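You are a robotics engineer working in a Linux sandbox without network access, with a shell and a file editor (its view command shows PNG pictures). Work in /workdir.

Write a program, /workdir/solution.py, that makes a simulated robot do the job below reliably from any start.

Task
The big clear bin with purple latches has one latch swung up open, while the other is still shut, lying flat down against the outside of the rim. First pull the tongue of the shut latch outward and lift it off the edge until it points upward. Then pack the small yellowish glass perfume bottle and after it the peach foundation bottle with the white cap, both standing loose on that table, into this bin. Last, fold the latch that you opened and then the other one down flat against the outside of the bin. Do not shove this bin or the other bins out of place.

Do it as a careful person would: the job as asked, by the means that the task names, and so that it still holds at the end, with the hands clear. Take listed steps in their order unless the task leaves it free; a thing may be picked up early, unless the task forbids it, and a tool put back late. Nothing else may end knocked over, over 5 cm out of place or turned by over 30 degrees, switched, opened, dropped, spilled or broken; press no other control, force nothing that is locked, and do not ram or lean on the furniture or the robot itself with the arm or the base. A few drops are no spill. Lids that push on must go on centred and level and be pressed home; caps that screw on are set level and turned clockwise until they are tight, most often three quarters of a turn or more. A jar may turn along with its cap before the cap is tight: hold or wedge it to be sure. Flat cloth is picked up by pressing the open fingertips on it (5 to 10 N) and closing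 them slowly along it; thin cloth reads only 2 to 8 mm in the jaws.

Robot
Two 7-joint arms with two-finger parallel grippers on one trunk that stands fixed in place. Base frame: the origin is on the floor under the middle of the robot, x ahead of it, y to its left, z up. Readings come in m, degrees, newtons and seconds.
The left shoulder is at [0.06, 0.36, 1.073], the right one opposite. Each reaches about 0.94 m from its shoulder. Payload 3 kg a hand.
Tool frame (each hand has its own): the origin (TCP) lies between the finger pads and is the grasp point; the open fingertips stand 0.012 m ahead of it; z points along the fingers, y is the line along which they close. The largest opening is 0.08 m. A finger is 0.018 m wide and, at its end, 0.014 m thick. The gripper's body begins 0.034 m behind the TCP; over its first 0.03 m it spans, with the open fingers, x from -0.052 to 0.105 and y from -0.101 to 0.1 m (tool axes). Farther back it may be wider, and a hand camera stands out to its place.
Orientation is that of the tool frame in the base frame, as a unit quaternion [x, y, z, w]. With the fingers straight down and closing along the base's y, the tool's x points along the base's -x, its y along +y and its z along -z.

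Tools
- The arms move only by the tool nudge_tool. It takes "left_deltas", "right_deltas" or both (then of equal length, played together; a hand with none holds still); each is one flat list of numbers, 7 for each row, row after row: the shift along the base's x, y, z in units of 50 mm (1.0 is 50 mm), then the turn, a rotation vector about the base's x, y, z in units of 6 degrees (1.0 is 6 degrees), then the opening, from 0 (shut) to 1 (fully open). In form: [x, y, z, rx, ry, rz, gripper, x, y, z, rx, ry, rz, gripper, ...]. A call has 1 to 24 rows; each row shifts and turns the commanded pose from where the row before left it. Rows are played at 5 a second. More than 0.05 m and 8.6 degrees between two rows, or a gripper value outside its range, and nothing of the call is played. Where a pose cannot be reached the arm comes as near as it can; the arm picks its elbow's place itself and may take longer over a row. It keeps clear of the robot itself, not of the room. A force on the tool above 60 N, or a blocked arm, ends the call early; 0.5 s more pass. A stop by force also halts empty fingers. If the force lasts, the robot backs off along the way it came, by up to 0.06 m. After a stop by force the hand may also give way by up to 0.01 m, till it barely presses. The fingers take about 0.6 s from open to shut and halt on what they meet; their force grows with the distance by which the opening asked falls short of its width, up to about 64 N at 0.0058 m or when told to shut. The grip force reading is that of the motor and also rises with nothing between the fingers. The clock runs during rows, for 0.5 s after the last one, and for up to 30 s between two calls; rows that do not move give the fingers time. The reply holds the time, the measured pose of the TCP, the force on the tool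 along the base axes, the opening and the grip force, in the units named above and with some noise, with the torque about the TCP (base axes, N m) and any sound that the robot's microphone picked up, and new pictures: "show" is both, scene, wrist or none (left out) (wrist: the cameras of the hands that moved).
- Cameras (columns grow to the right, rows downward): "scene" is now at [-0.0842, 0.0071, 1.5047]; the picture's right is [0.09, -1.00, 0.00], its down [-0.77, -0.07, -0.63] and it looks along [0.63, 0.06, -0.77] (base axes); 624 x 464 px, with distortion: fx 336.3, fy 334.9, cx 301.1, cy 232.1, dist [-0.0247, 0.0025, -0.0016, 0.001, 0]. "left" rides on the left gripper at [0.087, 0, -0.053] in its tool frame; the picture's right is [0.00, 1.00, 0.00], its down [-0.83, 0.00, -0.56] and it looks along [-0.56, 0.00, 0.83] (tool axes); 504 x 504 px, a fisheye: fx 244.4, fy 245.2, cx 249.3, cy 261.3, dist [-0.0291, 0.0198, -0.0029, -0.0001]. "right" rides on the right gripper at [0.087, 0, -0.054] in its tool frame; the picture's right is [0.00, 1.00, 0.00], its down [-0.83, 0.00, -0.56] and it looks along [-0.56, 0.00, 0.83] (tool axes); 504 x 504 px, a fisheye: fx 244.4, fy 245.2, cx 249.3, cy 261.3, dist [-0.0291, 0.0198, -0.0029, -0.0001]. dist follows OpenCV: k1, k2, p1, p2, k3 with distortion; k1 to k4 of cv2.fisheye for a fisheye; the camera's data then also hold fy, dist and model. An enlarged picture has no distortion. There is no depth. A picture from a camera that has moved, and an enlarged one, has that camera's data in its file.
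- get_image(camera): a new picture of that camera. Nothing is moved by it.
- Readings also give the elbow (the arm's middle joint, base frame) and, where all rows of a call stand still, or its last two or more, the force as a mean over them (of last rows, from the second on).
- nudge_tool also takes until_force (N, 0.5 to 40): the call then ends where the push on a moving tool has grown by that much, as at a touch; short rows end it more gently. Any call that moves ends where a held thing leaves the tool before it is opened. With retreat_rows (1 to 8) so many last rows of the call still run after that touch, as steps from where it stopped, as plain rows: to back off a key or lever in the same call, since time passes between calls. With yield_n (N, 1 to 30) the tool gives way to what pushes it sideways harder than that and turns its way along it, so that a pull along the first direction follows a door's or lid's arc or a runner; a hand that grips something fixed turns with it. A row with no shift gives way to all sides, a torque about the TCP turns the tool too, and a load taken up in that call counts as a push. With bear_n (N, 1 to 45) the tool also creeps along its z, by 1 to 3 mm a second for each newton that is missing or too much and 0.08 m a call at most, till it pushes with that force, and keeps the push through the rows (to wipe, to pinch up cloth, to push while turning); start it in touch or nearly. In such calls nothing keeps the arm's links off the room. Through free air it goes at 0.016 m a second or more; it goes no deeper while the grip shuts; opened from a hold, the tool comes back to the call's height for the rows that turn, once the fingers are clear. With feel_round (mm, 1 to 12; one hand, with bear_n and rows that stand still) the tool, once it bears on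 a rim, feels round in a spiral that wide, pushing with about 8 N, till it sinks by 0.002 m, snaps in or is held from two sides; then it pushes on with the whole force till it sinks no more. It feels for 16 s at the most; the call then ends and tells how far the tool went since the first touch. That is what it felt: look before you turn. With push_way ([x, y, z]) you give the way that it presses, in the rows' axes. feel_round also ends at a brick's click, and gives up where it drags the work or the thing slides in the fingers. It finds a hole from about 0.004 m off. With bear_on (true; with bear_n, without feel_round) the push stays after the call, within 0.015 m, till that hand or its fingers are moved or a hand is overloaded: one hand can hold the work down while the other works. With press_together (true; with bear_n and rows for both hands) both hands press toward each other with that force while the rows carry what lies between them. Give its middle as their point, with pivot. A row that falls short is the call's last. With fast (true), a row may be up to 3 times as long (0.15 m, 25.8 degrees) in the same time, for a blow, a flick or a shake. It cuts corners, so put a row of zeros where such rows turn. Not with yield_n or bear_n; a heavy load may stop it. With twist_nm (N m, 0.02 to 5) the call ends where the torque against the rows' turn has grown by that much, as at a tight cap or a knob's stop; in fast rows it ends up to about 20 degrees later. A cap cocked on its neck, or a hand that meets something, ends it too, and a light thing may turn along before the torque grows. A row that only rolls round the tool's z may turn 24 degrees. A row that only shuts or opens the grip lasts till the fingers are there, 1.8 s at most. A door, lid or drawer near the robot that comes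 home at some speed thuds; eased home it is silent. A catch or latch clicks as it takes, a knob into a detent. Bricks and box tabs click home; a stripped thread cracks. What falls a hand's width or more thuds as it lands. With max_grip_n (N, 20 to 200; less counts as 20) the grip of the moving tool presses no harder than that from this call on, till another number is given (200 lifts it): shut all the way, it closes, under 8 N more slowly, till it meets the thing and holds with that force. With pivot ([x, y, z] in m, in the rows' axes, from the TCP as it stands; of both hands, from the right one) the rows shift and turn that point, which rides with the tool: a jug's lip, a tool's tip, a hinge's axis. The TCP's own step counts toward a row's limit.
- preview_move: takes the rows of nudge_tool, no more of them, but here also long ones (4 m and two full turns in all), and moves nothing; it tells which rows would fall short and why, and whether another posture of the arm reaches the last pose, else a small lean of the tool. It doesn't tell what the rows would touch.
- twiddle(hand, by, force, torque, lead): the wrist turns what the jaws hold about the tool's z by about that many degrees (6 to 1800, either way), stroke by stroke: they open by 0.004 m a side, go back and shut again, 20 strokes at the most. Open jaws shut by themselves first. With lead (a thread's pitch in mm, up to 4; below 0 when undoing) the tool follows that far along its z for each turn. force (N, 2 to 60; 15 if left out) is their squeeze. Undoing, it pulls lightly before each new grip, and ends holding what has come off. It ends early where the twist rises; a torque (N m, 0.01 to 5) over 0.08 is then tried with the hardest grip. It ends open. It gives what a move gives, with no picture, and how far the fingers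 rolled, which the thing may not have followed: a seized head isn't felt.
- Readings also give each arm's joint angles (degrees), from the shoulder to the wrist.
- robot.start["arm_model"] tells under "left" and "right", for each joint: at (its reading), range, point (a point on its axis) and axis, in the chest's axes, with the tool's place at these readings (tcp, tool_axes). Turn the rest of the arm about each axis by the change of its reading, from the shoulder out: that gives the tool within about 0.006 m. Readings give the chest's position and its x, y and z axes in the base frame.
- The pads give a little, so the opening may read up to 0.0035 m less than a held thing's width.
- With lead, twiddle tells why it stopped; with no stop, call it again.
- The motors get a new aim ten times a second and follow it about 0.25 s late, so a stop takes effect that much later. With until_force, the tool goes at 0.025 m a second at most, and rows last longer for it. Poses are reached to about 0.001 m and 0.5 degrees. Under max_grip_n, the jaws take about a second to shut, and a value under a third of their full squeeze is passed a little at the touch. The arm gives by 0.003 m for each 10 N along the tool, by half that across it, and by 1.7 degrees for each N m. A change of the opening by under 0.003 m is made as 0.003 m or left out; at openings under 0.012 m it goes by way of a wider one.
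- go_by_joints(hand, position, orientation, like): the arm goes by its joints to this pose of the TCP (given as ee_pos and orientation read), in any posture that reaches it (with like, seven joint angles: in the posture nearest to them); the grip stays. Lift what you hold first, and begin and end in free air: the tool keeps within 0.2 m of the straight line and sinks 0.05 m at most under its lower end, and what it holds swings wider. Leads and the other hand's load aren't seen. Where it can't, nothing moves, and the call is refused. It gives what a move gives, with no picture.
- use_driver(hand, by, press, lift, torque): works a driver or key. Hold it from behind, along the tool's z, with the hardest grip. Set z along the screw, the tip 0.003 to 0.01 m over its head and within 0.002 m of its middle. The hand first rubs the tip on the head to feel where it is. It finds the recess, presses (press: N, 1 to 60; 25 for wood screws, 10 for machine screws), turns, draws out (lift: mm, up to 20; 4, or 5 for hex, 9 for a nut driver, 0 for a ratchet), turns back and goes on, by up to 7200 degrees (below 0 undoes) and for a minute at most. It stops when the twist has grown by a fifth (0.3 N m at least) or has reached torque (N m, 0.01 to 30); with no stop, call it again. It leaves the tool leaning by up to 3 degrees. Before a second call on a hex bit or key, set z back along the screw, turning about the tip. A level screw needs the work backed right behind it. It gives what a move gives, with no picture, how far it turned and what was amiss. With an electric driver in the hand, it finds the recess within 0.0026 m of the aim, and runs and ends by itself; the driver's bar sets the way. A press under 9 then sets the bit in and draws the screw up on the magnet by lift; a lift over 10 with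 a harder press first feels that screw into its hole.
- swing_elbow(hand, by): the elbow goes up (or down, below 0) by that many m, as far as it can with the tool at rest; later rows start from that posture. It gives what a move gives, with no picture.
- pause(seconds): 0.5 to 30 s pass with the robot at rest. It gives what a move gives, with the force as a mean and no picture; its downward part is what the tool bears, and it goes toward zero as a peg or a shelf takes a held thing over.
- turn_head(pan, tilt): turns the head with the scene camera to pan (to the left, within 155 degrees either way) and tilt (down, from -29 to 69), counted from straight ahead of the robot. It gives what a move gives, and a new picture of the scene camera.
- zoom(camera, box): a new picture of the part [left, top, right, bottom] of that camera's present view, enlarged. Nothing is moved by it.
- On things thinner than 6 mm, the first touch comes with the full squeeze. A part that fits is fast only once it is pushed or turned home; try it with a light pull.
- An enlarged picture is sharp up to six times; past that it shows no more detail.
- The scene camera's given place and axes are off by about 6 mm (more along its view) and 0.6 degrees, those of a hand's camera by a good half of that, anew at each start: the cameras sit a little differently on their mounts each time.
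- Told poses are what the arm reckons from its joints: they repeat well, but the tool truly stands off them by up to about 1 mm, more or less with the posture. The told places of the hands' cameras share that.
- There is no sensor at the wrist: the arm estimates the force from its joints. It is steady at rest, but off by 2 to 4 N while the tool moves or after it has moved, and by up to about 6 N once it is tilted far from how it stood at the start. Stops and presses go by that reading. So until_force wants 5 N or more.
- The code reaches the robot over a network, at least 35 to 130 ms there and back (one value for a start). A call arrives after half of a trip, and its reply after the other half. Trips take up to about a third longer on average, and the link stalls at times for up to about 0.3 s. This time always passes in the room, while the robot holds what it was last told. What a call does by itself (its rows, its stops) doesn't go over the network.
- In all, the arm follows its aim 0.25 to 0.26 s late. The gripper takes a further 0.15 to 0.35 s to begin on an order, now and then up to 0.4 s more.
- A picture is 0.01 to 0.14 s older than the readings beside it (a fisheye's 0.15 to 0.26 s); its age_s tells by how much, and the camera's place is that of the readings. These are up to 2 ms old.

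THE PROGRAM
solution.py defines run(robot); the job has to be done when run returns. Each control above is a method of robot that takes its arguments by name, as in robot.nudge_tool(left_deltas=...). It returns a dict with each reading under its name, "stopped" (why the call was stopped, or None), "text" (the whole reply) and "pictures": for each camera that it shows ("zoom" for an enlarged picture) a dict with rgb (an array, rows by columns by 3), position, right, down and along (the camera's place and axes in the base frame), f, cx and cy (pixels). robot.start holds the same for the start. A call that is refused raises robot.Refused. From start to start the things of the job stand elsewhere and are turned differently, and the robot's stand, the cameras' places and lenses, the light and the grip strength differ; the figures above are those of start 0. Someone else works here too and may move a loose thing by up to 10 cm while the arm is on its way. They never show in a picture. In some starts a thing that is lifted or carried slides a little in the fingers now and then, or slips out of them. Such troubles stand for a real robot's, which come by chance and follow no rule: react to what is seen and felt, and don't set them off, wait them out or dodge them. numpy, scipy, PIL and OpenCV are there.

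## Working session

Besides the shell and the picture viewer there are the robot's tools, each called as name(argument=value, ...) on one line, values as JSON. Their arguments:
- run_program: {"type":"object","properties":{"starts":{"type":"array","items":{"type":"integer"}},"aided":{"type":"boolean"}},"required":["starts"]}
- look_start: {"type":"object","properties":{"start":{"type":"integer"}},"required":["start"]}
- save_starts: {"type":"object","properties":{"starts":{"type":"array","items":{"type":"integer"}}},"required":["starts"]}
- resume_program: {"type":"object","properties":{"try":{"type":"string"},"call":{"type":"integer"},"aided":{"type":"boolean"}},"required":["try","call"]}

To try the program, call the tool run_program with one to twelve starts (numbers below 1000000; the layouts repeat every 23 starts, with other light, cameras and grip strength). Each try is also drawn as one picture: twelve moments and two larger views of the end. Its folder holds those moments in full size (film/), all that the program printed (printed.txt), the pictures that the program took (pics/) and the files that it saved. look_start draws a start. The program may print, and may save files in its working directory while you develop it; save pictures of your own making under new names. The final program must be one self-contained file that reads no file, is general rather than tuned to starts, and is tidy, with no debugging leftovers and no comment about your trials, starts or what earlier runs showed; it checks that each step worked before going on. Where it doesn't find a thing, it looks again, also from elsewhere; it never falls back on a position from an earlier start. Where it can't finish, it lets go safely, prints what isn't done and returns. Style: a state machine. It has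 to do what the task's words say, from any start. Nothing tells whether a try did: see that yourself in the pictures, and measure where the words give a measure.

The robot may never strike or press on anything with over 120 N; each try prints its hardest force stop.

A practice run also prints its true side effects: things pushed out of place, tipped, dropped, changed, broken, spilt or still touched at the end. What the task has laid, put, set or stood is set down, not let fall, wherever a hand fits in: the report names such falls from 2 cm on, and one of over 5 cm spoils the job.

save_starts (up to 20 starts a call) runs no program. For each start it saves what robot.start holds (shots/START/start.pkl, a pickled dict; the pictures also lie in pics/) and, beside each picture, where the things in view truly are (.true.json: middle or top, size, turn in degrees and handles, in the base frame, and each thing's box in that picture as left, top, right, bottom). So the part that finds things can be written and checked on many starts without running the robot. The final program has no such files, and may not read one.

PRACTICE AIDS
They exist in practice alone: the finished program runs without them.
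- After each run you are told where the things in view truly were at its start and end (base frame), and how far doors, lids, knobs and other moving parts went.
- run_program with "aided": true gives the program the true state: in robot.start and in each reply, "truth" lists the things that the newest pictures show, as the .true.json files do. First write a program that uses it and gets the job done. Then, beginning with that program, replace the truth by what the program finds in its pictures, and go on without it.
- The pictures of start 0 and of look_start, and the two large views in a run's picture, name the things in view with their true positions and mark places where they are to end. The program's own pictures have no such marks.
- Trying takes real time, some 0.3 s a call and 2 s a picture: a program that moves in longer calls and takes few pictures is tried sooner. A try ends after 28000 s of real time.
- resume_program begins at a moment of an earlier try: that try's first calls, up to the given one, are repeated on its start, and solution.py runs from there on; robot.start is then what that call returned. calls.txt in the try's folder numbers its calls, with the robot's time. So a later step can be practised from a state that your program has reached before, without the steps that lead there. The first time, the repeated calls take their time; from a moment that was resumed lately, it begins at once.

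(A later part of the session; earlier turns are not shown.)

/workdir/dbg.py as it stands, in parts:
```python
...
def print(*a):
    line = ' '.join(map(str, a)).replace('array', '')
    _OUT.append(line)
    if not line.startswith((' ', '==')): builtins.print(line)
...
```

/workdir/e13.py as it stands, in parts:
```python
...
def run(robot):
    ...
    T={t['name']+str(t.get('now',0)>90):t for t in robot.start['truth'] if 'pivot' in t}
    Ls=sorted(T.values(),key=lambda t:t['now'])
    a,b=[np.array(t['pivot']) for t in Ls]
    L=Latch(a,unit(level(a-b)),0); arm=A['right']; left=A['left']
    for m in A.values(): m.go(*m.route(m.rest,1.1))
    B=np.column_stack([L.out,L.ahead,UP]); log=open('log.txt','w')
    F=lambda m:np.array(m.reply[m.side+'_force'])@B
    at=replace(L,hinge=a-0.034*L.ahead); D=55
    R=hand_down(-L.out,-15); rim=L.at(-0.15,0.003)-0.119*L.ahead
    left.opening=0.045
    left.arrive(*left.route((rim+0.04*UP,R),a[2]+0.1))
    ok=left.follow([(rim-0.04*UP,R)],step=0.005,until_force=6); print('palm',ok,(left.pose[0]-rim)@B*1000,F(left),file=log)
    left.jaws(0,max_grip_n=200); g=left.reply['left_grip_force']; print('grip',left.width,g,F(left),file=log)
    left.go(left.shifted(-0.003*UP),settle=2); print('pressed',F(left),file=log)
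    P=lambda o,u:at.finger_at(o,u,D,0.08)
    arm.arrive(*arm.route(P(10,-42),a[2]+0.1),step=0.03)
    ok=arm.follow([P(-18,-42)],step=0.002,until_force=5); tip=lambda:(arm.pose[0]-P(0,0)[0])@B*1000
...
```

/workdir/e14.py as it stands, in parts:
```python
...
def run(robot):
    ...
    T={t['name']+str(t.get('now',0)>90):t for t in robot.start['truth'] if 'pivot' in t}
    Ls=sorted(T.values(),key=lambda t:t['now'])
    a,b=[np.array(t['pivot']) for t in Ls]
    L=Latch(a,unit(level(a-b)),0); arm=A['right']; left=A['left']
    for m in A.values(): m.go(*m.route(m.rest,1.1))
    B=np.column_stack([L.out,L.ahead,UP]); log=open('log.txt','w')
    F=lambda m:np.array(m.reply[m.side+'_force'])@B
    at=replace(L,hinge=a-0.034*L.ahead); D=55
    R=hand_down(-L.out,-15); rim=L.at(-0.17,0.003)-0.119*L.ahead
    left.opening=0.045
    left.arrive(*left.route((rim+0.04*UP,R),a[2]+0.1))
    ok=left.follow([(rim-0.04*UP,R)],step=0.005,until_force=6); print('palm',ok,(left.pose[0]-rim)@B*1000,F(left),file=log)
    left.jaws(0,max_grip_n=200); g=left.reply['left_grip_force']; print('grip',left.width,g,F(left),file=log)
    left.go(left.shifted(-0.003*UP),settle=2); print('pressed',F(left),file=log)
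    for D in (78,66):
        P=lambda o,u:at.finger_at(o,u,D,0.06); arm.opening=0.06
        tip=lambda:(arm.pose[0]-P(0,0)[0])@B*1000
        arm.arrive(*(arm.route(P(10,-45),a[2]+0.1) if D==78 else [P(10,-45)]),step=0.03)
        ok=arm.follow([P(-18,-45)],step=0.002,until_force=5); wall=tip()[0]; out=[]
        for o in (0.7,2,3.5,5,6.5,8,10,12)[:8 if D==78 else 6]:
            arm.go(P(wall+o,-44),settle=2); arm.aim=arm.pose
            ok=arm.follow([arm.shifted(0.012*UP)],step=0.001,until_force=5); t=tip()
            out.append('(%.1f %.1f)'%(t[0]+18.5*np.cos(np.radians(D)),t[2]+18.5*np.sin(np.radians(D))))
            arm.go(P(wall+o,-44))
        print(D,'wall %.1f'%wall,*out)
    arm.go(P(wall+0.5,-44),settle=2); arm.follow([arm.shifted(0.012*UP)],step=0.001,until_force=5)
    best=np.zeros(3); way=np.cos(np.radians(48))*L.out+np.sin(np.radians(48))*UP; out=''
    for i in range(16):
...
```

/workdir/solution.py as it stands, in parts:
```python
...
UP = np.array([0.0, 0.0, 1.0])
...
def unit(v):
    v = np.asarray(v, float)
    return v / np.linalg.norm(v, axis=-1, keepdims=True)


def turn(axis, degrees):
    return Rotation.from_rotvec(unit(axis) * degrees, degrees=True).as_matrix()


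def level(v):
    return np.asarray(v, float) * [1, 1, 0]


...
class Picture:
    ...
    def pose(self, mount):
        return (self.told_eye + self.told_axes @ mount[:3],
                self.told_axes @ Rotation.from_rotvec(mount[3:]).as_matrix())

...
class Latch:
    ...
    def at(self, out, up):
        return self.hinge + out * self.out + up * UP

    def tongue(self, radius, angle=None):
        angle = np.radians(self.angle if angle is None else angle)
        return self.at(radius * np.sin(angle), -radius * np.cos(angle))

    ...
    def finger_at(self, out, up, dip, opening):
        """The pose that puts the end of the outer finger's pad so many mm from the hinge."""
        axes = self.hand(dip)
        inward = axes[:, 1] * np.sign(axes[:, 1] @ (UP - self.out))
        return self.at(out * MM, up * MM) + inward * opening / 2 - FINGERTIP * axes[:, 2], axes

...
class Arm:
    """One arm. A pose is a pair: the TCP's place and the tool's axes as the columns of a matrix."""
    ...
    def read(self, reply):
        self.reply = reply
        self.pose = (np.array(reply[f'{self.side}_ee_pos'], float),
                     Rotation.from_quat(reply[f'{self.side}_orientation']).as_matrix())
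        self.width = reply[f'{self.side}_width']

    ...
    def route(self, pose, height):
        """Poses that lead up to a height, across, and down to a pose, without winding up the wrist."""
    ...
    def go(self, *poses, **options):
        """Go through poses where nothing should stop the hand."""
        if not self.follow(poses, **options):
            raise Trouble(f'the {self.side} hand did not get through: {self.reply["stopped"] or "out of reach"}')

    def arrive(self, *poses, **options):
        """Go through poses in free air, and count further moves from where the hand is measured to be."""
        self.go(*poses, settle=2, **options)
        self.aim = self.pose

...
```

run_program(starts=[4], aided=true)

```text
start 4: the program ran to its end; ended at 131 s after 72 calls; force stops 0; side effects: none; picture: runs/019_start4/film.png
truly, at the start (base frame, m): purple bin latch middle [0.706, 0.111, 0.9], turned to 0.0 degrees (shut 0.0, open 180.0); slim perfume bottle middle [0.725, -0.099, 0.777], turned -75.0 degrees; brow kit bin middle [0.685, 0.298, 0.822], turned 6.0 degrees; peach foundation bottle middle [0.775, -0.224, 0.791], turned 75.0 degrees; purple bin latch middle [0.665, 0.485, 0.917], turned to 180.0 degrees (shut 0.0, open 180.0); cream brow kit middle [0.638, 0.358, 0.778], turned 114.0 degrees; wand concealer bag middle [0.451, 0.764, 0.889], turned -18.0 degrees; mascara bag middle [0.622, 0.374, 0.754], turned 97.0 degrees
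truly, at the end (base frame, m): purple bin latch middle [0.707, 0.112, 0.9], turned to 0.0 degrees (shut 0.0, open 180.0); slim perfume bottle middle [0.725, -0.099, 0.777], turned -75.0 degrees; brow kit bin middle [0.685, 0.299, 0.822], turned 7.0 degrees; peach foundation bottle middle [0.775, -0.224, 0.791], turned 75.0 degrees; purple bin latch middle [0.663, 0.486, 0.917], turned to 180.0 degrees (shut 0.0, open 180.0); mascara bag middle [0.643, 0.21, 0.79], turned 94.0 degrees; cream brow kit middle [0.638, 0.359, 0.778], turned 114.0 degrees; navy brow kit middle [0.728, 0.209, 0.814], turned 115.0 degrees; mascara bag middle [0.642, 0.211, 0.754], turned 96.0 degrees; mascara bag middle [0.622, 0.375, 0.754], turned 97.0 degrees; mascara bag middle [0.749, 0.221, 0.79], turned 97.0 degrees; cream brow kit middle [0.71, 0.357, 0.778], turned 118.0 degrees; mascara bag middle [0.75, 0.223, 0.754], turned 97.0 degrees; mascara bag middle [0.73, 0.389, 0.754], turned 97.0 degrees; blush lip balm middle [0.883, 0.181, 0.825], turned 1.0 degrees; blush lip balm middle [0.912, 0.155, 0.825], turned 170.0 degrees
truly, parts that move: purple bin latch turns from 0 (shut) to 180 (open) degrees: 0 at the start, 0 to 0 on the way, 0 at the end; purple bin latch turns from 0 (shut) to 180 (open) degrees: 180 at the start, 180 to 180 on the way, 180 at the end; purple bin latch turns from 0 (shut) to 180 (open) degrees: 0 at the start, 0 to 0 on the way, 0 at the end; purple bin latch turns from 0 (shut) to 180 (open) degrees: 180 at the start, 180 to 180 on the way, 180 at the end; purple bin latch turns from 0 (shut) to 180 (open) degrees: 180 at the start, 180 to 180 on the way, 180 at the end; purple bin latch turns from 0 (shut) to 180 (open) degrees: -0 at the start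, -0 to -0 on the way, 0 at the end; purple bin latch turns from 0 (shut) to 180 (open) degrees: 180 at the start, 180 to 180 on the way, 180 at the end; purple bin latch turns from 0 (shut) to 180 (open) degrees: -0 at the start, -0 to -0 on the way, 0 at the end
78 wall 4.2 (8.7 -16.0) (9.9 -14.6) (11.6 -14.6) (12.8 -15.5) (14.9 -14.6) (15.7 -15.0) (18.3 -15.1) (19.9 -15.0)
66 wall -5.5 (3.1 -16.7) (4.1 -15.2) (6.0 -16.1) (7.1 -16.1) (8.5 -15.6) (9.8 -16.1)
0 True [ -3.4  -0.2 -31.4] [ 0.7 -0.9  0.4] [-0.4 -0.1 -1.1] [ -0.4   0.9 -29. ] []
1 True [ -2.4  -0.1 -29.9] [ 0.5 -0.1  2.3] [-0.3  0.  -1.4] [ -0.4   0.9 -29. ] []
2 True [ -1.4   0.1 -28.5] [-0.1  0.5  2.3] [ 0.4  0.6 -1.4] [ -0.4   0.9 -29. ] []
3 True [  0.4  -0.1 -26.5] [0.5 0.  2.9] [ 0.1  0.6 -1.4] [ -0.4   0.9 -29. ] []
4 True [  1.5  -0.2 -25. ] [0.8 0.4 2.7] [ 0.1 -0.1 -1.1] [ -0.3   0.9 -29. ] []
5 True [  2.9  -0.1 -23.9] [ 1.3 -0.   3.2] [ 0.2  0.5 -0.9] [ -0.3   0.9 -29. ] []
6 True [  3.6  -0.6 -22.6] [1.7 0.8 2.8] [-0.  -0.2 -1.2] [ -0.3   0.9 -29. ] []
7 True [  4.8  -0.5 -20.8] [0.5 0.2 2.6] [-0.   0.8 -1.3] [ -0.3   0.9 -29. ] []
8 True [  6.4  -0.4 -18.8] [0.2 0.7 2.4] [-0.1  0.5 -1.1] [ -0.3   0.9 -29. ] []
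9 True [  7.5  -0.9 -17.8] [1.  0.7 2.9] [ 0.1  0.2 -1.3] [ -0.3   0.9 -29. ] []
10 True [  8.9  -0.7 -16.5] [1.7 0.9 2.5] [ 0.3  0.6 -1.2] [ -0.3   0.9 -29. ] []
11 True [ 10.   -0.7 -15.3] [1.8 0.  3.2] [ 0.   0.4 -1.2] [ -0.3   0.9 -29. ] []
12 True [ 12.3  -1.1 -13.3] [ 0.2 -0.6  3. ] [ 0.1  0.3 -1.3] [ -0.3   0.9 -29. ] []
13 True [ 13.2  -0.9 -11.8] [ 1.3 -0.   2.4] [-0.1  0.5 -1.4] [ -0.3   0.9 -29. ] []
14 True [ 14.6  -0.6 -10.5] [ 1.5 -0.8  2.7] [ 0.5  0.3 -1.4] [ -0.3   0.9 -29. ] []
15 True [15.8 -0.3 -8.5] [ 1.  -0.9  2.2] [ 0.2  0.4 -1.4] [ -0.3   0.9 -29. ] []
```

```bash
cd /workdir && python - <<'E'
s=open('e14.py').read()
s=s.replace("for D in (78,66):","for D in (66,):").replace("if D==78 else [P(10,-45)]","if 1 else 0").replace("-45)","-41)").replace(",-44)",",-41)").replace("(0.7,2,3.5,5,6.5,8,10,12)[:8 if D==78 else 6]","(0.5,1.5,2.5,3.5,4.5,6,7.5,9)").replace("L.at(-0.17,0.003)","L.at(-0.15,0.003)")
open('e14.py','w').write(s)
E
cat src/[a-g]*.py e14.py > solution.py
```

```text
(no output)
```

run_program(starts=[4,2], aided=true)

```text
start 4: the program ran to its end; ended at 87 s after 49 calls; force stops 0; side effects: none; picture: runs/020_start4/film.png
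truly, at the start (base frame, m): purple bin latch middle [0.706, 0.111, 0.9], turned to 0.0 degrees (shut 0.0, open 180.0); slim perfume bottle middle [0.725, -0.099, 0.777], turned -75.0 degrees; brow kit bin middle [0.685, 0.298, 0.822], turned 6.0 degrees; peach foundation bottle middle [0.775, -0.224, 0.791], turned 75.0 degrees; purple bin latch middle [0.665, 0.485, 0.917], turned to 180.0 degrees (shut 0.0, open 180.0); cream brow kit middle [0.638, 0.358, 0.778], turned 114.0 degrees; wand concealer bag middle [0.451, 0.764, 0.889], turned -18.0 degrees; mascara bag middle [0.622, 0.374, 0.754], turned 97.0 degrees
truly, at the end (base frame, m): purple bin latch middle [0.71, 0.106, 0.911], turned to 102.7 degrees (shut 0.0, open 180.0); slim perfume bottle middle [0.725, -0.099, 0.777], turned -75.0 degrees; brow kit bin middle [0.686, 0.301, 0.822], turned 7.0 degrees; peach foundation bottle middle [0.775, -0.224, 0.791], turned 75.0 degrees; purple bin latch middle [0.663, 0.487, 0.917], turned to 180.0 degrees (shut 0.0, open 180.0); mascara bag middle [0.644, 0.213, 0.79], turned 94.0 degrees; navy brow kit middle [0.73, 0.213, 0.814], turned 115.0 degrees; mascara bag middle [0.643, 0.215, 0.754], turned 97.0 degrees; cream brow kit middle [0.638, 0.362, 0.778], turned 114.0 degrees; mascara bag middle [0.75, 0.224, 0.79], turned 97.0 degrees; mascara bag middle [0.621, 0.378, 0.754], turned 98.0 degrees; cream brow kit middle [0.709, 0.361, 0.778], turned 118.0 degrees; mascara bag middle [0.751, 0.226, 0.754], turned 98.0 degrees; blush lip balm middle [0.883, 0.181, 0.825], turned 1.0 degrees; mascara bag middle [0.729, 0.393, 0.754], turned 98.0 degrees; blush lip balm middle [0.912, 0.155, 0.825], turned 170.0 degrees
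truly, parts that move: purple bin latch turns from 0 (shut) to 180 (open) degrees: 0 at the start, 0 to 0 on the way, 0 at the end; purple bin latch turns from 0 (shut) to 180 (open) degrees: 180 at the start, 180 to 180 on the way, 180 at the end; purple bin latch turns from 0 (shut) to 180 (open) degrees: 180 at the start, 180 to 180 on the way, 180 at the end; purple bin latch turns from 0 (shut) to 180 (open) degrees: 0 at the start, 0 to 0 on the way, 0 at the end; purple bin latch turns from 0 (shut) to 180 (open) degrees: 0 at the start, 0 to 0.1 on the way, 0.1 at the end; purple bin latch turns from 0 (shut) to 180 (open) degrees: 180 at the start, 180 to 180 on the way, 180 at the end; purple bin latch turns from 0 (shut) to 180 (open) degrees: 180 at the start, 180 to 180 on the way, 180 at the end; purple bin latch turns from 0 (shut) to 180 (open) degrees: 180 at the start, 180 to 180 on the way, 180 at the end
66 wall -13.7 (-6.0 -20.2) (-4.6 -21.0) (-4.1 -21.1) (-1.9 -21.7) (-1.8 -21.6) (-0.3 -21.4) (2.9 -16.9) (2.7 -16.0)
0 True [-13.9  -0.7 -36.5] [-0.9 -0.8 -2.4] [ 0.8 -0.5 -0.8] [ -1.    1.8 -28.8] []
1 True [-13.2  -0.9 -36.5] [-2.5 -0.6 -4.5] [ 3.1 -0.8 -0.5] [ -0.5   1.8 -28.8] []
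2 True [-12.5  -1.5 -36.6] [-3.8 -0.8 -6. ] [ 3.7 -0.2 -0.8] [ -0.1   1.7 -28.8] []
3 True [-11.6  -2.  -35.1] [-4.4  0.7 -7.7] [4.4 0.  0.9] [  0.3   1.8 -27.9] []
4 True [-10.8  -2.2 -34.3] [-6.2  0.3 -9.1] [ 5.3 -1.2  1.8] [  0.9   2.  -27.4] []
5 True [-10.3  -2.3 -33.9] [-7.5 -0.2 -9.5] [ 6.  -1.   2.8] [  1.1   2.3 -27.5] []
6 True [ -9.3  -2.9 -32.7] [ -8.4  -0.1 -10.2] [ 7.1 -2.1  4.8] [  1.7   2.1 -26.6] []
7 True [ -8.7  -3.4 -32.1] [ -9.   -0.8 -11. ] [ 8.2 -1.3  5.8] [  2.    2.  -26.1] []
8 True [ -8.2  -3.8 -31. ] [ -9.8  -1.3 -10.8] [ 8.8 -0.6  6.9] [  2.5   2.3 -25.7] []
9 True [ -7.   -4.5 -29.7] [-10.9  -1.8 -12.1] [10.5 -1.5  8.1] [  2.7   2.3 -24.8] []
10 True [ -6.4  -4.5 -28.8] [-12.   -2.2 -12.8] [11.6 -1.   8.7] [  3.    2.4 -24.3] []
11 True [ -5.5  -4.8 -27.4] [-13.2  -3.1 -13.8] [11.9 -0.3 10.2] [  3.2   2.7 -23.5] []
12 True [  3.1  -0.9 -17. ] [0.6 0.2 2.1] [-1.7  0.1 -2.2] [ -1.5   1.6 -28.9] []

start 2: the program ran to its end; ended at 78 s after 46 calls; force stops 0; side effects: bin latched is still touched; bin latched latch1 is still touched; picture: runs/020_start2/film.png
truly, at the start (base frame, m): purple bin latch middle [0.502, -0.426, 0.917], turned to 0.0 degrees (shut 0.0, open 180.0); slim perfume bottle middle [0.391, -0.733, 0.794], turned -149.0 degrees; brow kit bin middle [0.645, -0.305, 0.839], turned -50.0 degrees; peach foundation bottle middle [0.252, -0.696, 0.808], turned -75.0 degrees; purple bin latch middle [0.789, -0.184, 0.934], turned to 180.0 degrees (shut 0.0, open 180.0)
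truly, at the end (base frame, m): purple bin latch middle [0.5, -0.429, 0.923], turned to 71.4 degrees (shut 0.0, open 180.0); slim perfume bottle middle [0.391, -0.733, 0.794], turned -149.0 degrees; brow kit bin middle [0.65, -0.303, 0.839], turned -50.0 degrees; purple bin latch middle [0.793, -0.181, 0.934], turned to 180.0 degrees (shut 0.0, open 180.0); mascara bag middle [0.552, -0.317, 0.807], turned 37.0 degrees; navy brow kit middle [0.598, -0.388, 0.831], turned 58.0 degrees; mascara bag middle [0.553, -0.315, 0.771], turned 40.0 degrees; cream brow kit middle [0.674, -0.23, 0.795], turned 58.0 degrees; mascara bag middle [0.62, -0.399, 0.807], turned 41.0 degrees; mascara bag middle [0.678, -0.207, 0.771], turned 41.0 degrees; mascara bag middle [0.622, -0.398, 0.771], turned 41.0 degrees; cream brow kit middle [0.711, -0.291, 0.795], turned 61.0 degrees; mascara bag middle [0.75, -0.29, 0.771], turned 41.0 degrees; blush lip balm middle [0.759, -0.548, 0.842], turned -51.0 degrees; peach lip balm middle [0.74, -0.537, 0.762], turned -46.0 degrees; blush lip balm middle [0.756, -0.587, 0.842], turned 118.0 degrees
truly, parts that move: purple bin latch turns from 0 (shut) to 180 (open) degrees: 0 at the start, 0 to 0 on the way, 0 at the end; purple bin latch turns from 0 (shut) to 180 (open) degrees: 180 at the start, 180 to 180 on the way, 180 at the end; purple bin latch turns from 0 (shut) to 180 (open) degrees: 0 at the start, 0 to 0 on the way, 0 at the end; purple bin latch turns from 0 (shut) to 180 (open) degrees: 0 at the start, 0 to 0.1 on the way, 0.1 at the end; purple bin latch turns from 0 (shut) to 180 (open) degrees: 180 at the start, 180 to 180 on the way, 180 at the end; purple bin latch turns from 0 (shut) to 180 (open) degrees: 0.2 at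 the start, 0.2 to 0.2 on the way, 0.2 at the end; purple bin latch turns from 0 (shut) to 180 (open) degrees: 180 at the start, 180 to 180 on the way, 180 at the end; purple bin latch turns from 0 (shut) to 180 (open) degrees: 0.3 at the start, 0.3 to 0.3 on the way, 0.3 at the end
66 wall -12.6 (-4.8 -20.4) (-4.2 -21.2) (-2.8 -22.0) (-0.9 -22.4) (-0.4 -22.2) (0.4 -21.8) (3.6 -18.5) (4.2 -17.9)
0 True [-12.3  -0.8 -37.8] [-1.6 -1.3 -2.2] [ 0.5 -1.4  1. ] [ -0.7   1.6 -29.7] []
1 True [-11.6  -0.4 -37.3] [-3.4  0.4 -7.7] [ 2.6 -0.9  1. ] [  0.3   1.7 -29.7] []
2 True [-10.7  -0.6 -36.7] [-4.9  0.7 -9.3] [ 3.6 -0.8  1. ] [  0.7   1.7 -29.3] []
3 True [ -9.6  -0.7 -35.3] [ -6.   -0.3 -10.1] [ 4.3 -1.   2. ] [  1.8   2.2 -28.5] []
4 True [ -8.5  -1.4 -34.1] [ -7.8  -0.1 -11.6] [ 5.  -0.9  2.6] [  2.3   1.9 -27.9] []
5 True [ -7.   -1.7 -32.7] [ -7.5   0.1 -10.9] [6.9 0.2 3.2] [  3.6   2.2 -27.3] []
6 True [ -6.3  -1.6 -31.8] [-10.9  -0.  -13.1] [ 6.9 -0.1  3.5] [  3.9   2.4 -26.4] []
7 True [ -5.2  -1.9 -30.3] [-12.5  -0.4 -15.3] [ 8.3 -0.1  4. ] [  4.4   2.4 -25.9] []
8 True [ -4.6  -1.9 -29.5] [-13.6  -0.7 -15.8] [ 8.8 -0.2  5. ] [  4.8   2.6 -25.3] []
9 True [  1.4   0.9 -23.2] [ 3.4  0.3 -1.8] [-2.8  2.5 -1.7] [ -5.4   2.2 -30.2] []
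```

```bash
cd /workdir && cat > e15.py <<'E'

np.set_printoptions(precision=1,suppress=True,linewidth=200)
def run(robot):
    A={s:Arm(robot,s) for s in ['left','right']}
    T={t['name']+str(t.get('now',0)>90):t for t in robot.start['truth'] if 'pivot' in t}
    Ls=sorted(T.values(),key=lambda t:t['now'])
    a,b=[np.array(t['pivot']) for t in Ls]
    L=Latch(a,unit(level(a-b)),0); arm=A['right']; left=A['left']
    for m in A.values(): m.go(*m.route(m.rest,1.1))
    B=np.column_stack([L.out,L.ahead,UP])
    F=lambda m:np.array(m.reply[m.side+'_force'])@B
    def Tq(m):
        t=np.array(m.reply[m.side+'_ft_torque'])+np.cross(m.pose[0]-at.hinge,m.reply[m.side+'_force']); return t@m.pose[1]*10
    at=replace(L,hinge=a-0.02*L.ahead); W=0.05; arm.opening=W
    P=lambda o,u,D:at.finger_at(o,u,D,W)
    def about(p,c,axis,deg): Q=turn(axis,deg); return c+Q@(p[0]-c),Q@p[1]
    arm.arrive(*arm.route(P(6,-41,55),a[2]+0.1)[:-1],P(12,-20,55),step=0.03)
    arm.go(P(-3,-41,55),P(-13,-41,55),P(-13,-38.5,66),step=0.004,swing=3,settle=3); print('in',F(arm),Tq(arm))
    p0=P(-13,-38.5,66); y=np.cross(L.ahead,p0[1][:,2])
    for lam in (4,7,9,11,13,15):
        p=about(p0,at.tongue(0.022),y,lam); arm.go(p,swing=2,settle=3); print('lean',lam,(arm.pose[0]-p[0])@B*1000,F(arm),Tq(arm))
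        if abs(Tq(arm)[1])>10: break
    for th in (4,8,12,16,20):
        q=about(p,at.hinge,np.cross(L.out,UP),th); arm.go(q,swing=2,settle=3); print('roll',th,(arm.pose[0]-q[0])@B*1000,F(arm),Tq(arm))
    arm.go(about(p0,at.hinge,np.cross(L.out,UP),20),swing=3,settle=2)
E
cat src/[a-g]*.py e15.py > solution.py
```

```text
(no output)
```

run_program(starts=[4], aided=true)

```text
start 4: the program ran to its end; ended at 41 s after 17 calls; force stops 0; side effects: bin latched latch1 is still touched; picture: runs/021_start4/film.png
truly, at the start (base frame, m): purple bin latch middle [0.706, 0.111, 0.9], turned to 0.0 degrees (shut 0.0, open 180.0); slim perfume bottle middle [0.725, -0.099, 0.777], turned -75.0 degrees; brow kit bin middle [0.685, 0.298, 0.822], turned 6.0 degrees; peach foundation bottle middle [0.775, -0.224, 0.791], turned 75.0 degrees; purple bin latch middle [0.665, 0.485, 0.917], turned to 180.0 degrees (shut 0.0, open 180.0); cream brow kit middle [0.638, 0.358, 0.778], turned 114.0 degrees; wand concealer bag middle [0.451, 0.764, 0.889], turned -18.0 degrees; mascara bag middle [0.622, 0.374, 0.754], turned 97.0 degrees
truly, at the end (base frame, m): purple bin latch middle [0.698, 0.107, 0.901], turned to 11.4 degrees (shut 0.0, open 180.0); slim perfume bottle middle [0.725, -0.099, 0.777], turned -75.0 degrees; brow kit bin middle [0.677, 0.296, 0.822], turned 6.0 degrees; peach foundation bottle middle [0.775, -0.224, 0.791], turned 75.0 degrees; purple bin latch middle [0.657, 0.483, 0.917], turned to 180.0 degrees (shut 0.0, open 180.0); navy brow kit middle [0.719, 0.205, 0.814], turned 114.0 degrees; mascara bag middle [0.634, 0.207, 0.79], turned 93.0 degrees; mascara bag middle [0.74, 0.217, 0.79], turned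 97.0 degrees; mascara bag middle [0.633, 0.208, 0.754], turned 96.0 degrees; mascara bag middle [0.741, 0.219, 0.754], turned 97.0 degrees; blush lip balm middle [0.883, 0.181, 0.825], turned 1.0 degrees; peach lip balm middle [0.862, 0.173, 0.745], turned 6.0 degrees; blush lip balm middle [0.912, 0.155, 0.825], turned 170.0 degrees; cream brow kit middle [0.702, 0.353, 0.778], turned 117.0 degrees; cream brow kit middle [0.63, 0.356, 0.778], turned 114.0 degrees; lip balm bag middle [0.92, 0.158, 0.795], turned 8.0 degrees
truly, parts that move: purple bin latch turns from 0 (shut) to 180 (open) degrees: 0 at the start, 0 to 0 on the way, 0 at the end; purple bin latch turns from 0 (shut) to 180 (open) degrees: 180 at the start, 180 to 180 on the way, 180 at the end; purple bin latch turns from 0 (shut) to 180 (open) degrees: 0 at the start, 0 to 0.4 on the way, 0.4 at the end; purple bin latch turns from 0 (shut) to 180 (open) degrees: 0 at the start, 0 to 0 on the way, 0 at the end; purple bin latch turns from 0 (shut) to 180 (open) degrees: 180 at the start, 180 to 180 on the way, 180 at the end; purple bin latch turns from 0 (shut) to 180 (open) degrees: 180 at the start, 180 to 180 on the way, 180 at the end; purple bin latch turns from 0 (shut) to 180 (open) degrees: 180 at the start, 180 to 180 on the way, 180 at the end; purple bin latch turns from 0 (shut) to 180 (open) degrees: 0.5 at the start, 0.5 to 0.5 on the way, 0.5 at the end
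in [-1.1  0.2  1.1] [-0.2  0.2 -0.8]
lean 4 [-0.1  0.2  0.4] [-1.4 -0.5  2.3] [ 0.7 -0.7 -1.1]
lean 7 [-0.7  0.   0.1] [-1.1 -0.7  2.2] [ 0.1 -1.  -0.9]
lean 9 [-0.8 -0.2 -0.1] [-0.7 -0.  -0.4] [-0.7 -0.4 -0.6]
lean 11 [-0.6  1.6 -0.1] [0.4 2.  0.3] [-1.8 -3.5  0. ]
lean 13 [-0.5  0.7  0.3] [-0.8  2.3  0. ] [-3.4 -8.4 -1.1]
lean 15 [-1.1  3.   0.3] [ 2.  -1.   1.2] [ -2.7 -17.6  -3.4]
roll 4 [-0.6 -0.3  0.6] [-1.9 -0.2  1.6] [ 0.9 -5.4 -2.9]
roll 8 [ 1.5 -2.3  1.7] [0.6 1.7 3.3] [-0.4 -5.3 -1.7]
roll 12 [ 2.2 -4.7  2.6] [ 2.7 -1.4  3.9] [-0.3 -3.2 -2.8]
roll 16 [ 1.8 -6.3  4.1] [-1.4  2.2  3.9] [ 0.2 -2.8 -1.7]
roll 20 [ 5.  -9.5  4.2] [ 2.6 -1.   5.9] [ 1.2 -1.8 -1.3]
```

```bash
cd /workdir && python - <<'E'
s=open('e15.py').read()
s=s.replace("hinge=a-0.02*L.ahead); W=0.05","hinge=a); W=0.08").replace("y=np.cross(L.ahead,p0[1][:,2])","y=-np.cross(L.ahead,p0[1][:,2])").replace("(4,7,9,11,13,15)","(4,7,9,10,11,12,13,14,15)").replace(">10: break",">7: break")
s+='''    arm.go(P(-8,-41,55),step=0.004,swing=3,settle=2)
    for q in [(-9.6,-35.2),(-2.6,-33.2),(4,-27),(8,-17),(7,-8),(8,8),(5,14),(1,17)]:
        arm.go(P(*q,55),step=0.004,settle=2); print(q,F(arm))
    arm.go(P(30,30,55),step=0.01)
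'''
open('e15.py','w').write(s)
E
cat src/[a-g]*.py e15.py > solution.py
```

```text
(no output)
```

run_program(starts=[4,2], aided=true)

```text
start 4: the program ran to its end; ended at 56 s after 27 calls; force stops 0; side effects: none; picture: runs/022_start4/film.png
truly, at the start (base frame, m): purple bin latch middle [0.706, 0.111, 0.9], turned to 0.0 degrees (shut 0.0, open 180.0); slim perfume bottle middle [0.725, -0.099, 0.777], turned -75.0 degrees; brow kit bin middle [0.685, 0.298, 0.822], turned 6.0 degrees; peach foundation bottle middle [0.775, -0.224, 0.791], turned 75.0 degrees; purple bin latch middle [0.665, 0.485, 0.917], turned to 180.0 degrees (shut 0.0, open 180.0); cream brow kit middle [0.638, 0.358, 0.778], turned 114.0 degrees; wand concealer bag middle [0.451, 0.764, 0.889], turned -18.0 degrees; mascara bag middle [0.622, 0.374, 0.754], turned 97.0 degrees
truly, at the end (base frame, m): purple bin latch middle [0.705, 0.112, 0.917], turned to 178.1 degrees (shut 0.0, open 180.0); slim perfume bottle middle [0.725, -0.099, 0.777], turned -75.0 degrees; brow kit bin middle [0.685, 0.299, 0.822], turned 6.0 degrees; peach foundation bottle middle [0.775, -0.224, 0.791], turned 75.0 degrees; purple bin latch middle [0.665, 0.486, 0.917], turned to 180.0 degrees (shut 0.0, open 180.0); navy brow kit middle [0.726, 0.208, 0.814], turned 114.0 degrees; mascara bag middle [0.747, 0.22, 0.79], turned 96.0 degrees; mascara bag middle [0.641, 0.21, 0.79], turned 93.0 degrees; blush lip balm middle [0.883, 0.181, 0.825], turned 1.0 degrees; mascara bag middle [0.748, 0.222, 0.754], turned 97.0 degrees; mascara bag middle [0.64, 0.211, 0.754], turned 96.0 degrees; blush lip balm middle [0.912, 0.155, 0.825], turned 170.0 degrees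; lip balm bag middle [0.92, 0.158, 0.795], turned 8.0 degrees; peach lip balm middle [0.862, 0.173, 0.745], turned 6.0 degrees; peach lip balm middle [0.944, 0.179, 0.825], turned 14.0 degrees; lip balm bag middle [0.919, 0.158, 0.756], turned 6.0 degrees
truly, parts that move: purple bin latch turns from 0 (shut) to 180 (open) degrees: 0 at the start, 0 to 0 on the way, 0 at the end; purple bin latch turns from 0 (shut) to 180 (open) degrees: 180 at the start, 180 to 180 on the way, 180 at the end; purple bin latch turns from 0 (shut) to 180 (open) degrees: 0.1 at the start, 0.1 to 23.4 on the way, 23.4 at the end; purple bin latch turns from 0 (shut) to 180 (open) degrees: 27.5 at the start, 27.5 to 27.5 on the way, 27.5 at the end; purple bin latch turns from 0 (shut) to 180 (open) degrees: 26.1 at the start, 26.1 to 26.1 on the way, 26.1 at the end; purple bin latch turns from 0 (shut) to 180 (open) degrees: 180 at the start, 180 to 180 on the way, 180 at the end; purple bin latch turns from 0 (shut) to 180 (open) degrees: 14.7 at the start, 14.7 to 178.1 on the way, 178.1 at the end
in [-1.   0.4  2.4] [ 0.3  0.7 -0.3]
lean 4 [ 0.8 -0.4 -0.2] [-0.1 -0.2  2.2] [-1.   0.1 -0.4]
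lean 7 [ 0.8 -0.4 -0.4] [1.  0.5 0. ] [-1.3  1.   0.6]
lean 9 [ 0.6 -0.6 -0.1] [ 0.6 -0.2  2.5] [-1.   1.8  1. ]
lean 10 [ 0.8 -1.2 -0.1] [0.3 0.8 2.3] [-1.5  3.8  1.6]
lean 11 [ 0.7 -1.  -0.2] [ 1.7 -1.   1.5] [-2.6  4.7  1.4]
lean 12 [ 0.7 -0.8 -0.2] [0.8 0.3 2.2] [-2.6  8.4  2.8]
roll 4 [ 1.1 -1.6 -0.1] [-0.1 -1.   3.9] [-2.1  8.3  2.8]
roll 8 [ 1.2 -0.8  0.7] [1.5 2.5 3. ] [-1.6  3.2  1.3]
roll 12 [ 1.2 -0.9  0.4] [ 2.6 -1.4  2.8] [-2.1  3.5  1.5]
roll 16 [ 1.1 -0.8  0.9] [3.7 1.8 4.1] [-1.8  3.7  1.1]
roll 20 [ 1.1 -1.3  1. ] [1.1 0.3 4.9] [-1.7  3.1  0.3]
(-9.6, -35.2) [0.7 0.6 1.5]
(-2.6, -33.2) [0.5 0.7 0. ]
(4, -27) [-0.6  1.5 -0.1]
(8, -17) [-1.2  1.3  1.4]
(7, -8) [-0.6 -0.1  0.4]
(8, 8) [-1.5  0.1  1.2]
(5, 14) [-0.2  0.6  1.6]
(1, 17) [-0.5  0.5  0. ]

start 2: the program ran to its end; ended at 50 s after 26 calls; force stops 0; side effects: none; picture: runs/022_start2/film.png
truly, at the start (base frame, m): purple bin latch middle [0.502, -0.426, 0.917], turned to 0.0 degrees (shut 0.0, open 180.0); slim perfume bottle middle [0.391, -0.733, 0.794], turned -149.0 degrees; brow kit bin middle [0.645, -0.305, 0.839], turned -50.0 degrees; peach foundation bottle middle [0.252, -0.696, 0.808], turned -75.0 degrees; purple bin latch middle [0.789, -0.184, 0.934], turned to 180.0 degrees (shut 0.0, open 180.0)
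truly, at the end (base frame, m): purple bin latch middle [0.504, -0.426, 0.934], turned to 171.3 degrees (shut 0.0, open 180.0); slim perfume bottle middle [0.391, -0.733, 0.794], turned -149.0 degrees; brow kit bin middle [0.648, -0.303, 0.839], turned -50.0 degrees; purple bin latch middle [0.792, -0.182, 0.934], turned to 180.0 degrees (shut 0.0, open 180.0); navy brow kit middle [0.596, -0.389, 0.831], turned 58.0 degrees; mascara bag middle [0.55, -0.317, 0.807], turned 37.0 degrees; mascara bag middle [0.618, -0.399, 0.807], turned 41.0 degrees; mascara bag middle [0.551, -0.315, 0.771], turned 40.0 degrees; mascara bag middle [0.62, -0.399, 0.771], turned 41.0 degrees; cream brow kit middle [0.709, -0.291, 0.795], turned 61.0 degrees; blush lip balm middle [0.759, -0.548, 0.842], turned -51.0 degrees; cream brow kit middle [0.671, -0.231, 0.795], turned 58.0 degrees; blush lip balm middle [0.756, -0.587, 0.842], turned 118.0 degrees; peach lip balm middle [0.74, -0.537, 0.762], turned -46.0 degrees; white brow kit middle [0.609, -0.718, 0.815], turned 53.0 degrees; lip balm bag middle [0.764, -0.591, 0.813], turned -44.0 degrees
truly, parts that move: purple bin latch turns from 0 (shut) to 180 (open) degrees: 0 at the start, 0 to 0.3 on the way, 0.3 at the end; purple bin latch turns from 0 (shut) to 180 (open) degrees: 180 at the start, 180 to 180 on the way, 180 at the end; purple bin latch turns from 0 (shut) to 180 (open) degrees: 0.2 at the start, 0.2 to 0.2 on the way, 0.2 at the end; purple bin latch turns from 0 (shut) to 180 (open) degrees: 180 at the start, 180 to 180 on the way, 180 at the end; purple bin latch turns from 0 (shut) to 180 (open) degrees: 4 at the start, 4 to 4 on the way, 4 at the end; purple bin latch turns from 0 (shut) to 180 (open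) degrees: 180 at the start, 180 to 180 on the way, 180 at the end; purple bin latch turns from 0 (shut) to 180 (open) degrees: 19.6 at the start, 19.6 to 171.3 on the way, 171.3 at the end; purple bin latch turns from 0 (shut) to 180 (open) degrees: 180 at the start, 180 to 180 on the way, 180 at the end
in [ 2.4 -0.9  2.5] [ 2.  -0.9 -0.9]
lean 4 [ 0.6 -0.2  0. ] [0.4 0.5 1.7] [ 0.3  1.5 -1.2]
lean 7 [ 0.8  0.2 -0.5] [ 0.3 -0.7  0. ] [ 0.7 -0.4 -3. ]
lean 9 [ 0.9  0.  -0.7] [ 1.4 -1.4 -2.4] [ 2.2 -0.5 -0.6]
lean 10 [ 1.   0.1 -0.4] [ 2.2 -2.1 -3. ] [ 1.2  1.2 -3.5]
lean 11 [ 0.8 -0.2 -0.7] [-1.3  1.   1.5] [ 0.1  4.3 -1.5]
lean 12 [ 0.8 -0.1 -0.6] [ 0.2 -1.  -0.1] [ 0.4  7.3 -1.9]
roll 4 [-0.2 -0.2 -0.1] [ 3.3  0.2 -1.5] [-0.9  7.8 -0.1]
roll 8 [-0.2  0.5 -0.2] [ 0.3 -1.   2.7] [-0.1 -0.1 -0.6]
roll 12 [ 0.1  0.3 -0.1] [0.4 0.  3.6] [-0.   0.7 -1.2]
roll 16 [0.3 0.4 0.4] [-1.2 -0.7  2.6] [ 0.1  1.6 -0.8]
roll 20 [0.6 1.  0.4] [-1.9 -0.4  1.6] [ 3.   0.6 -1. ]
(-9.6, -35.2) [ 0.1 -0.6  0.1]
(-2.6, -33.2) [-1.5 -1.3  1.8]
(4, -27) [-1.4 -0.7  0.9]
(8, -17) [ 0.1 -0.7  0.1]
(7, -8) [-0.2  0.2  0.1]
(8, 8) [-1.3 -0.9  0.2]
(5, 14) [-2.   0.5  0.1]
(1, 17) [-1.4  0.2  0.7]
```

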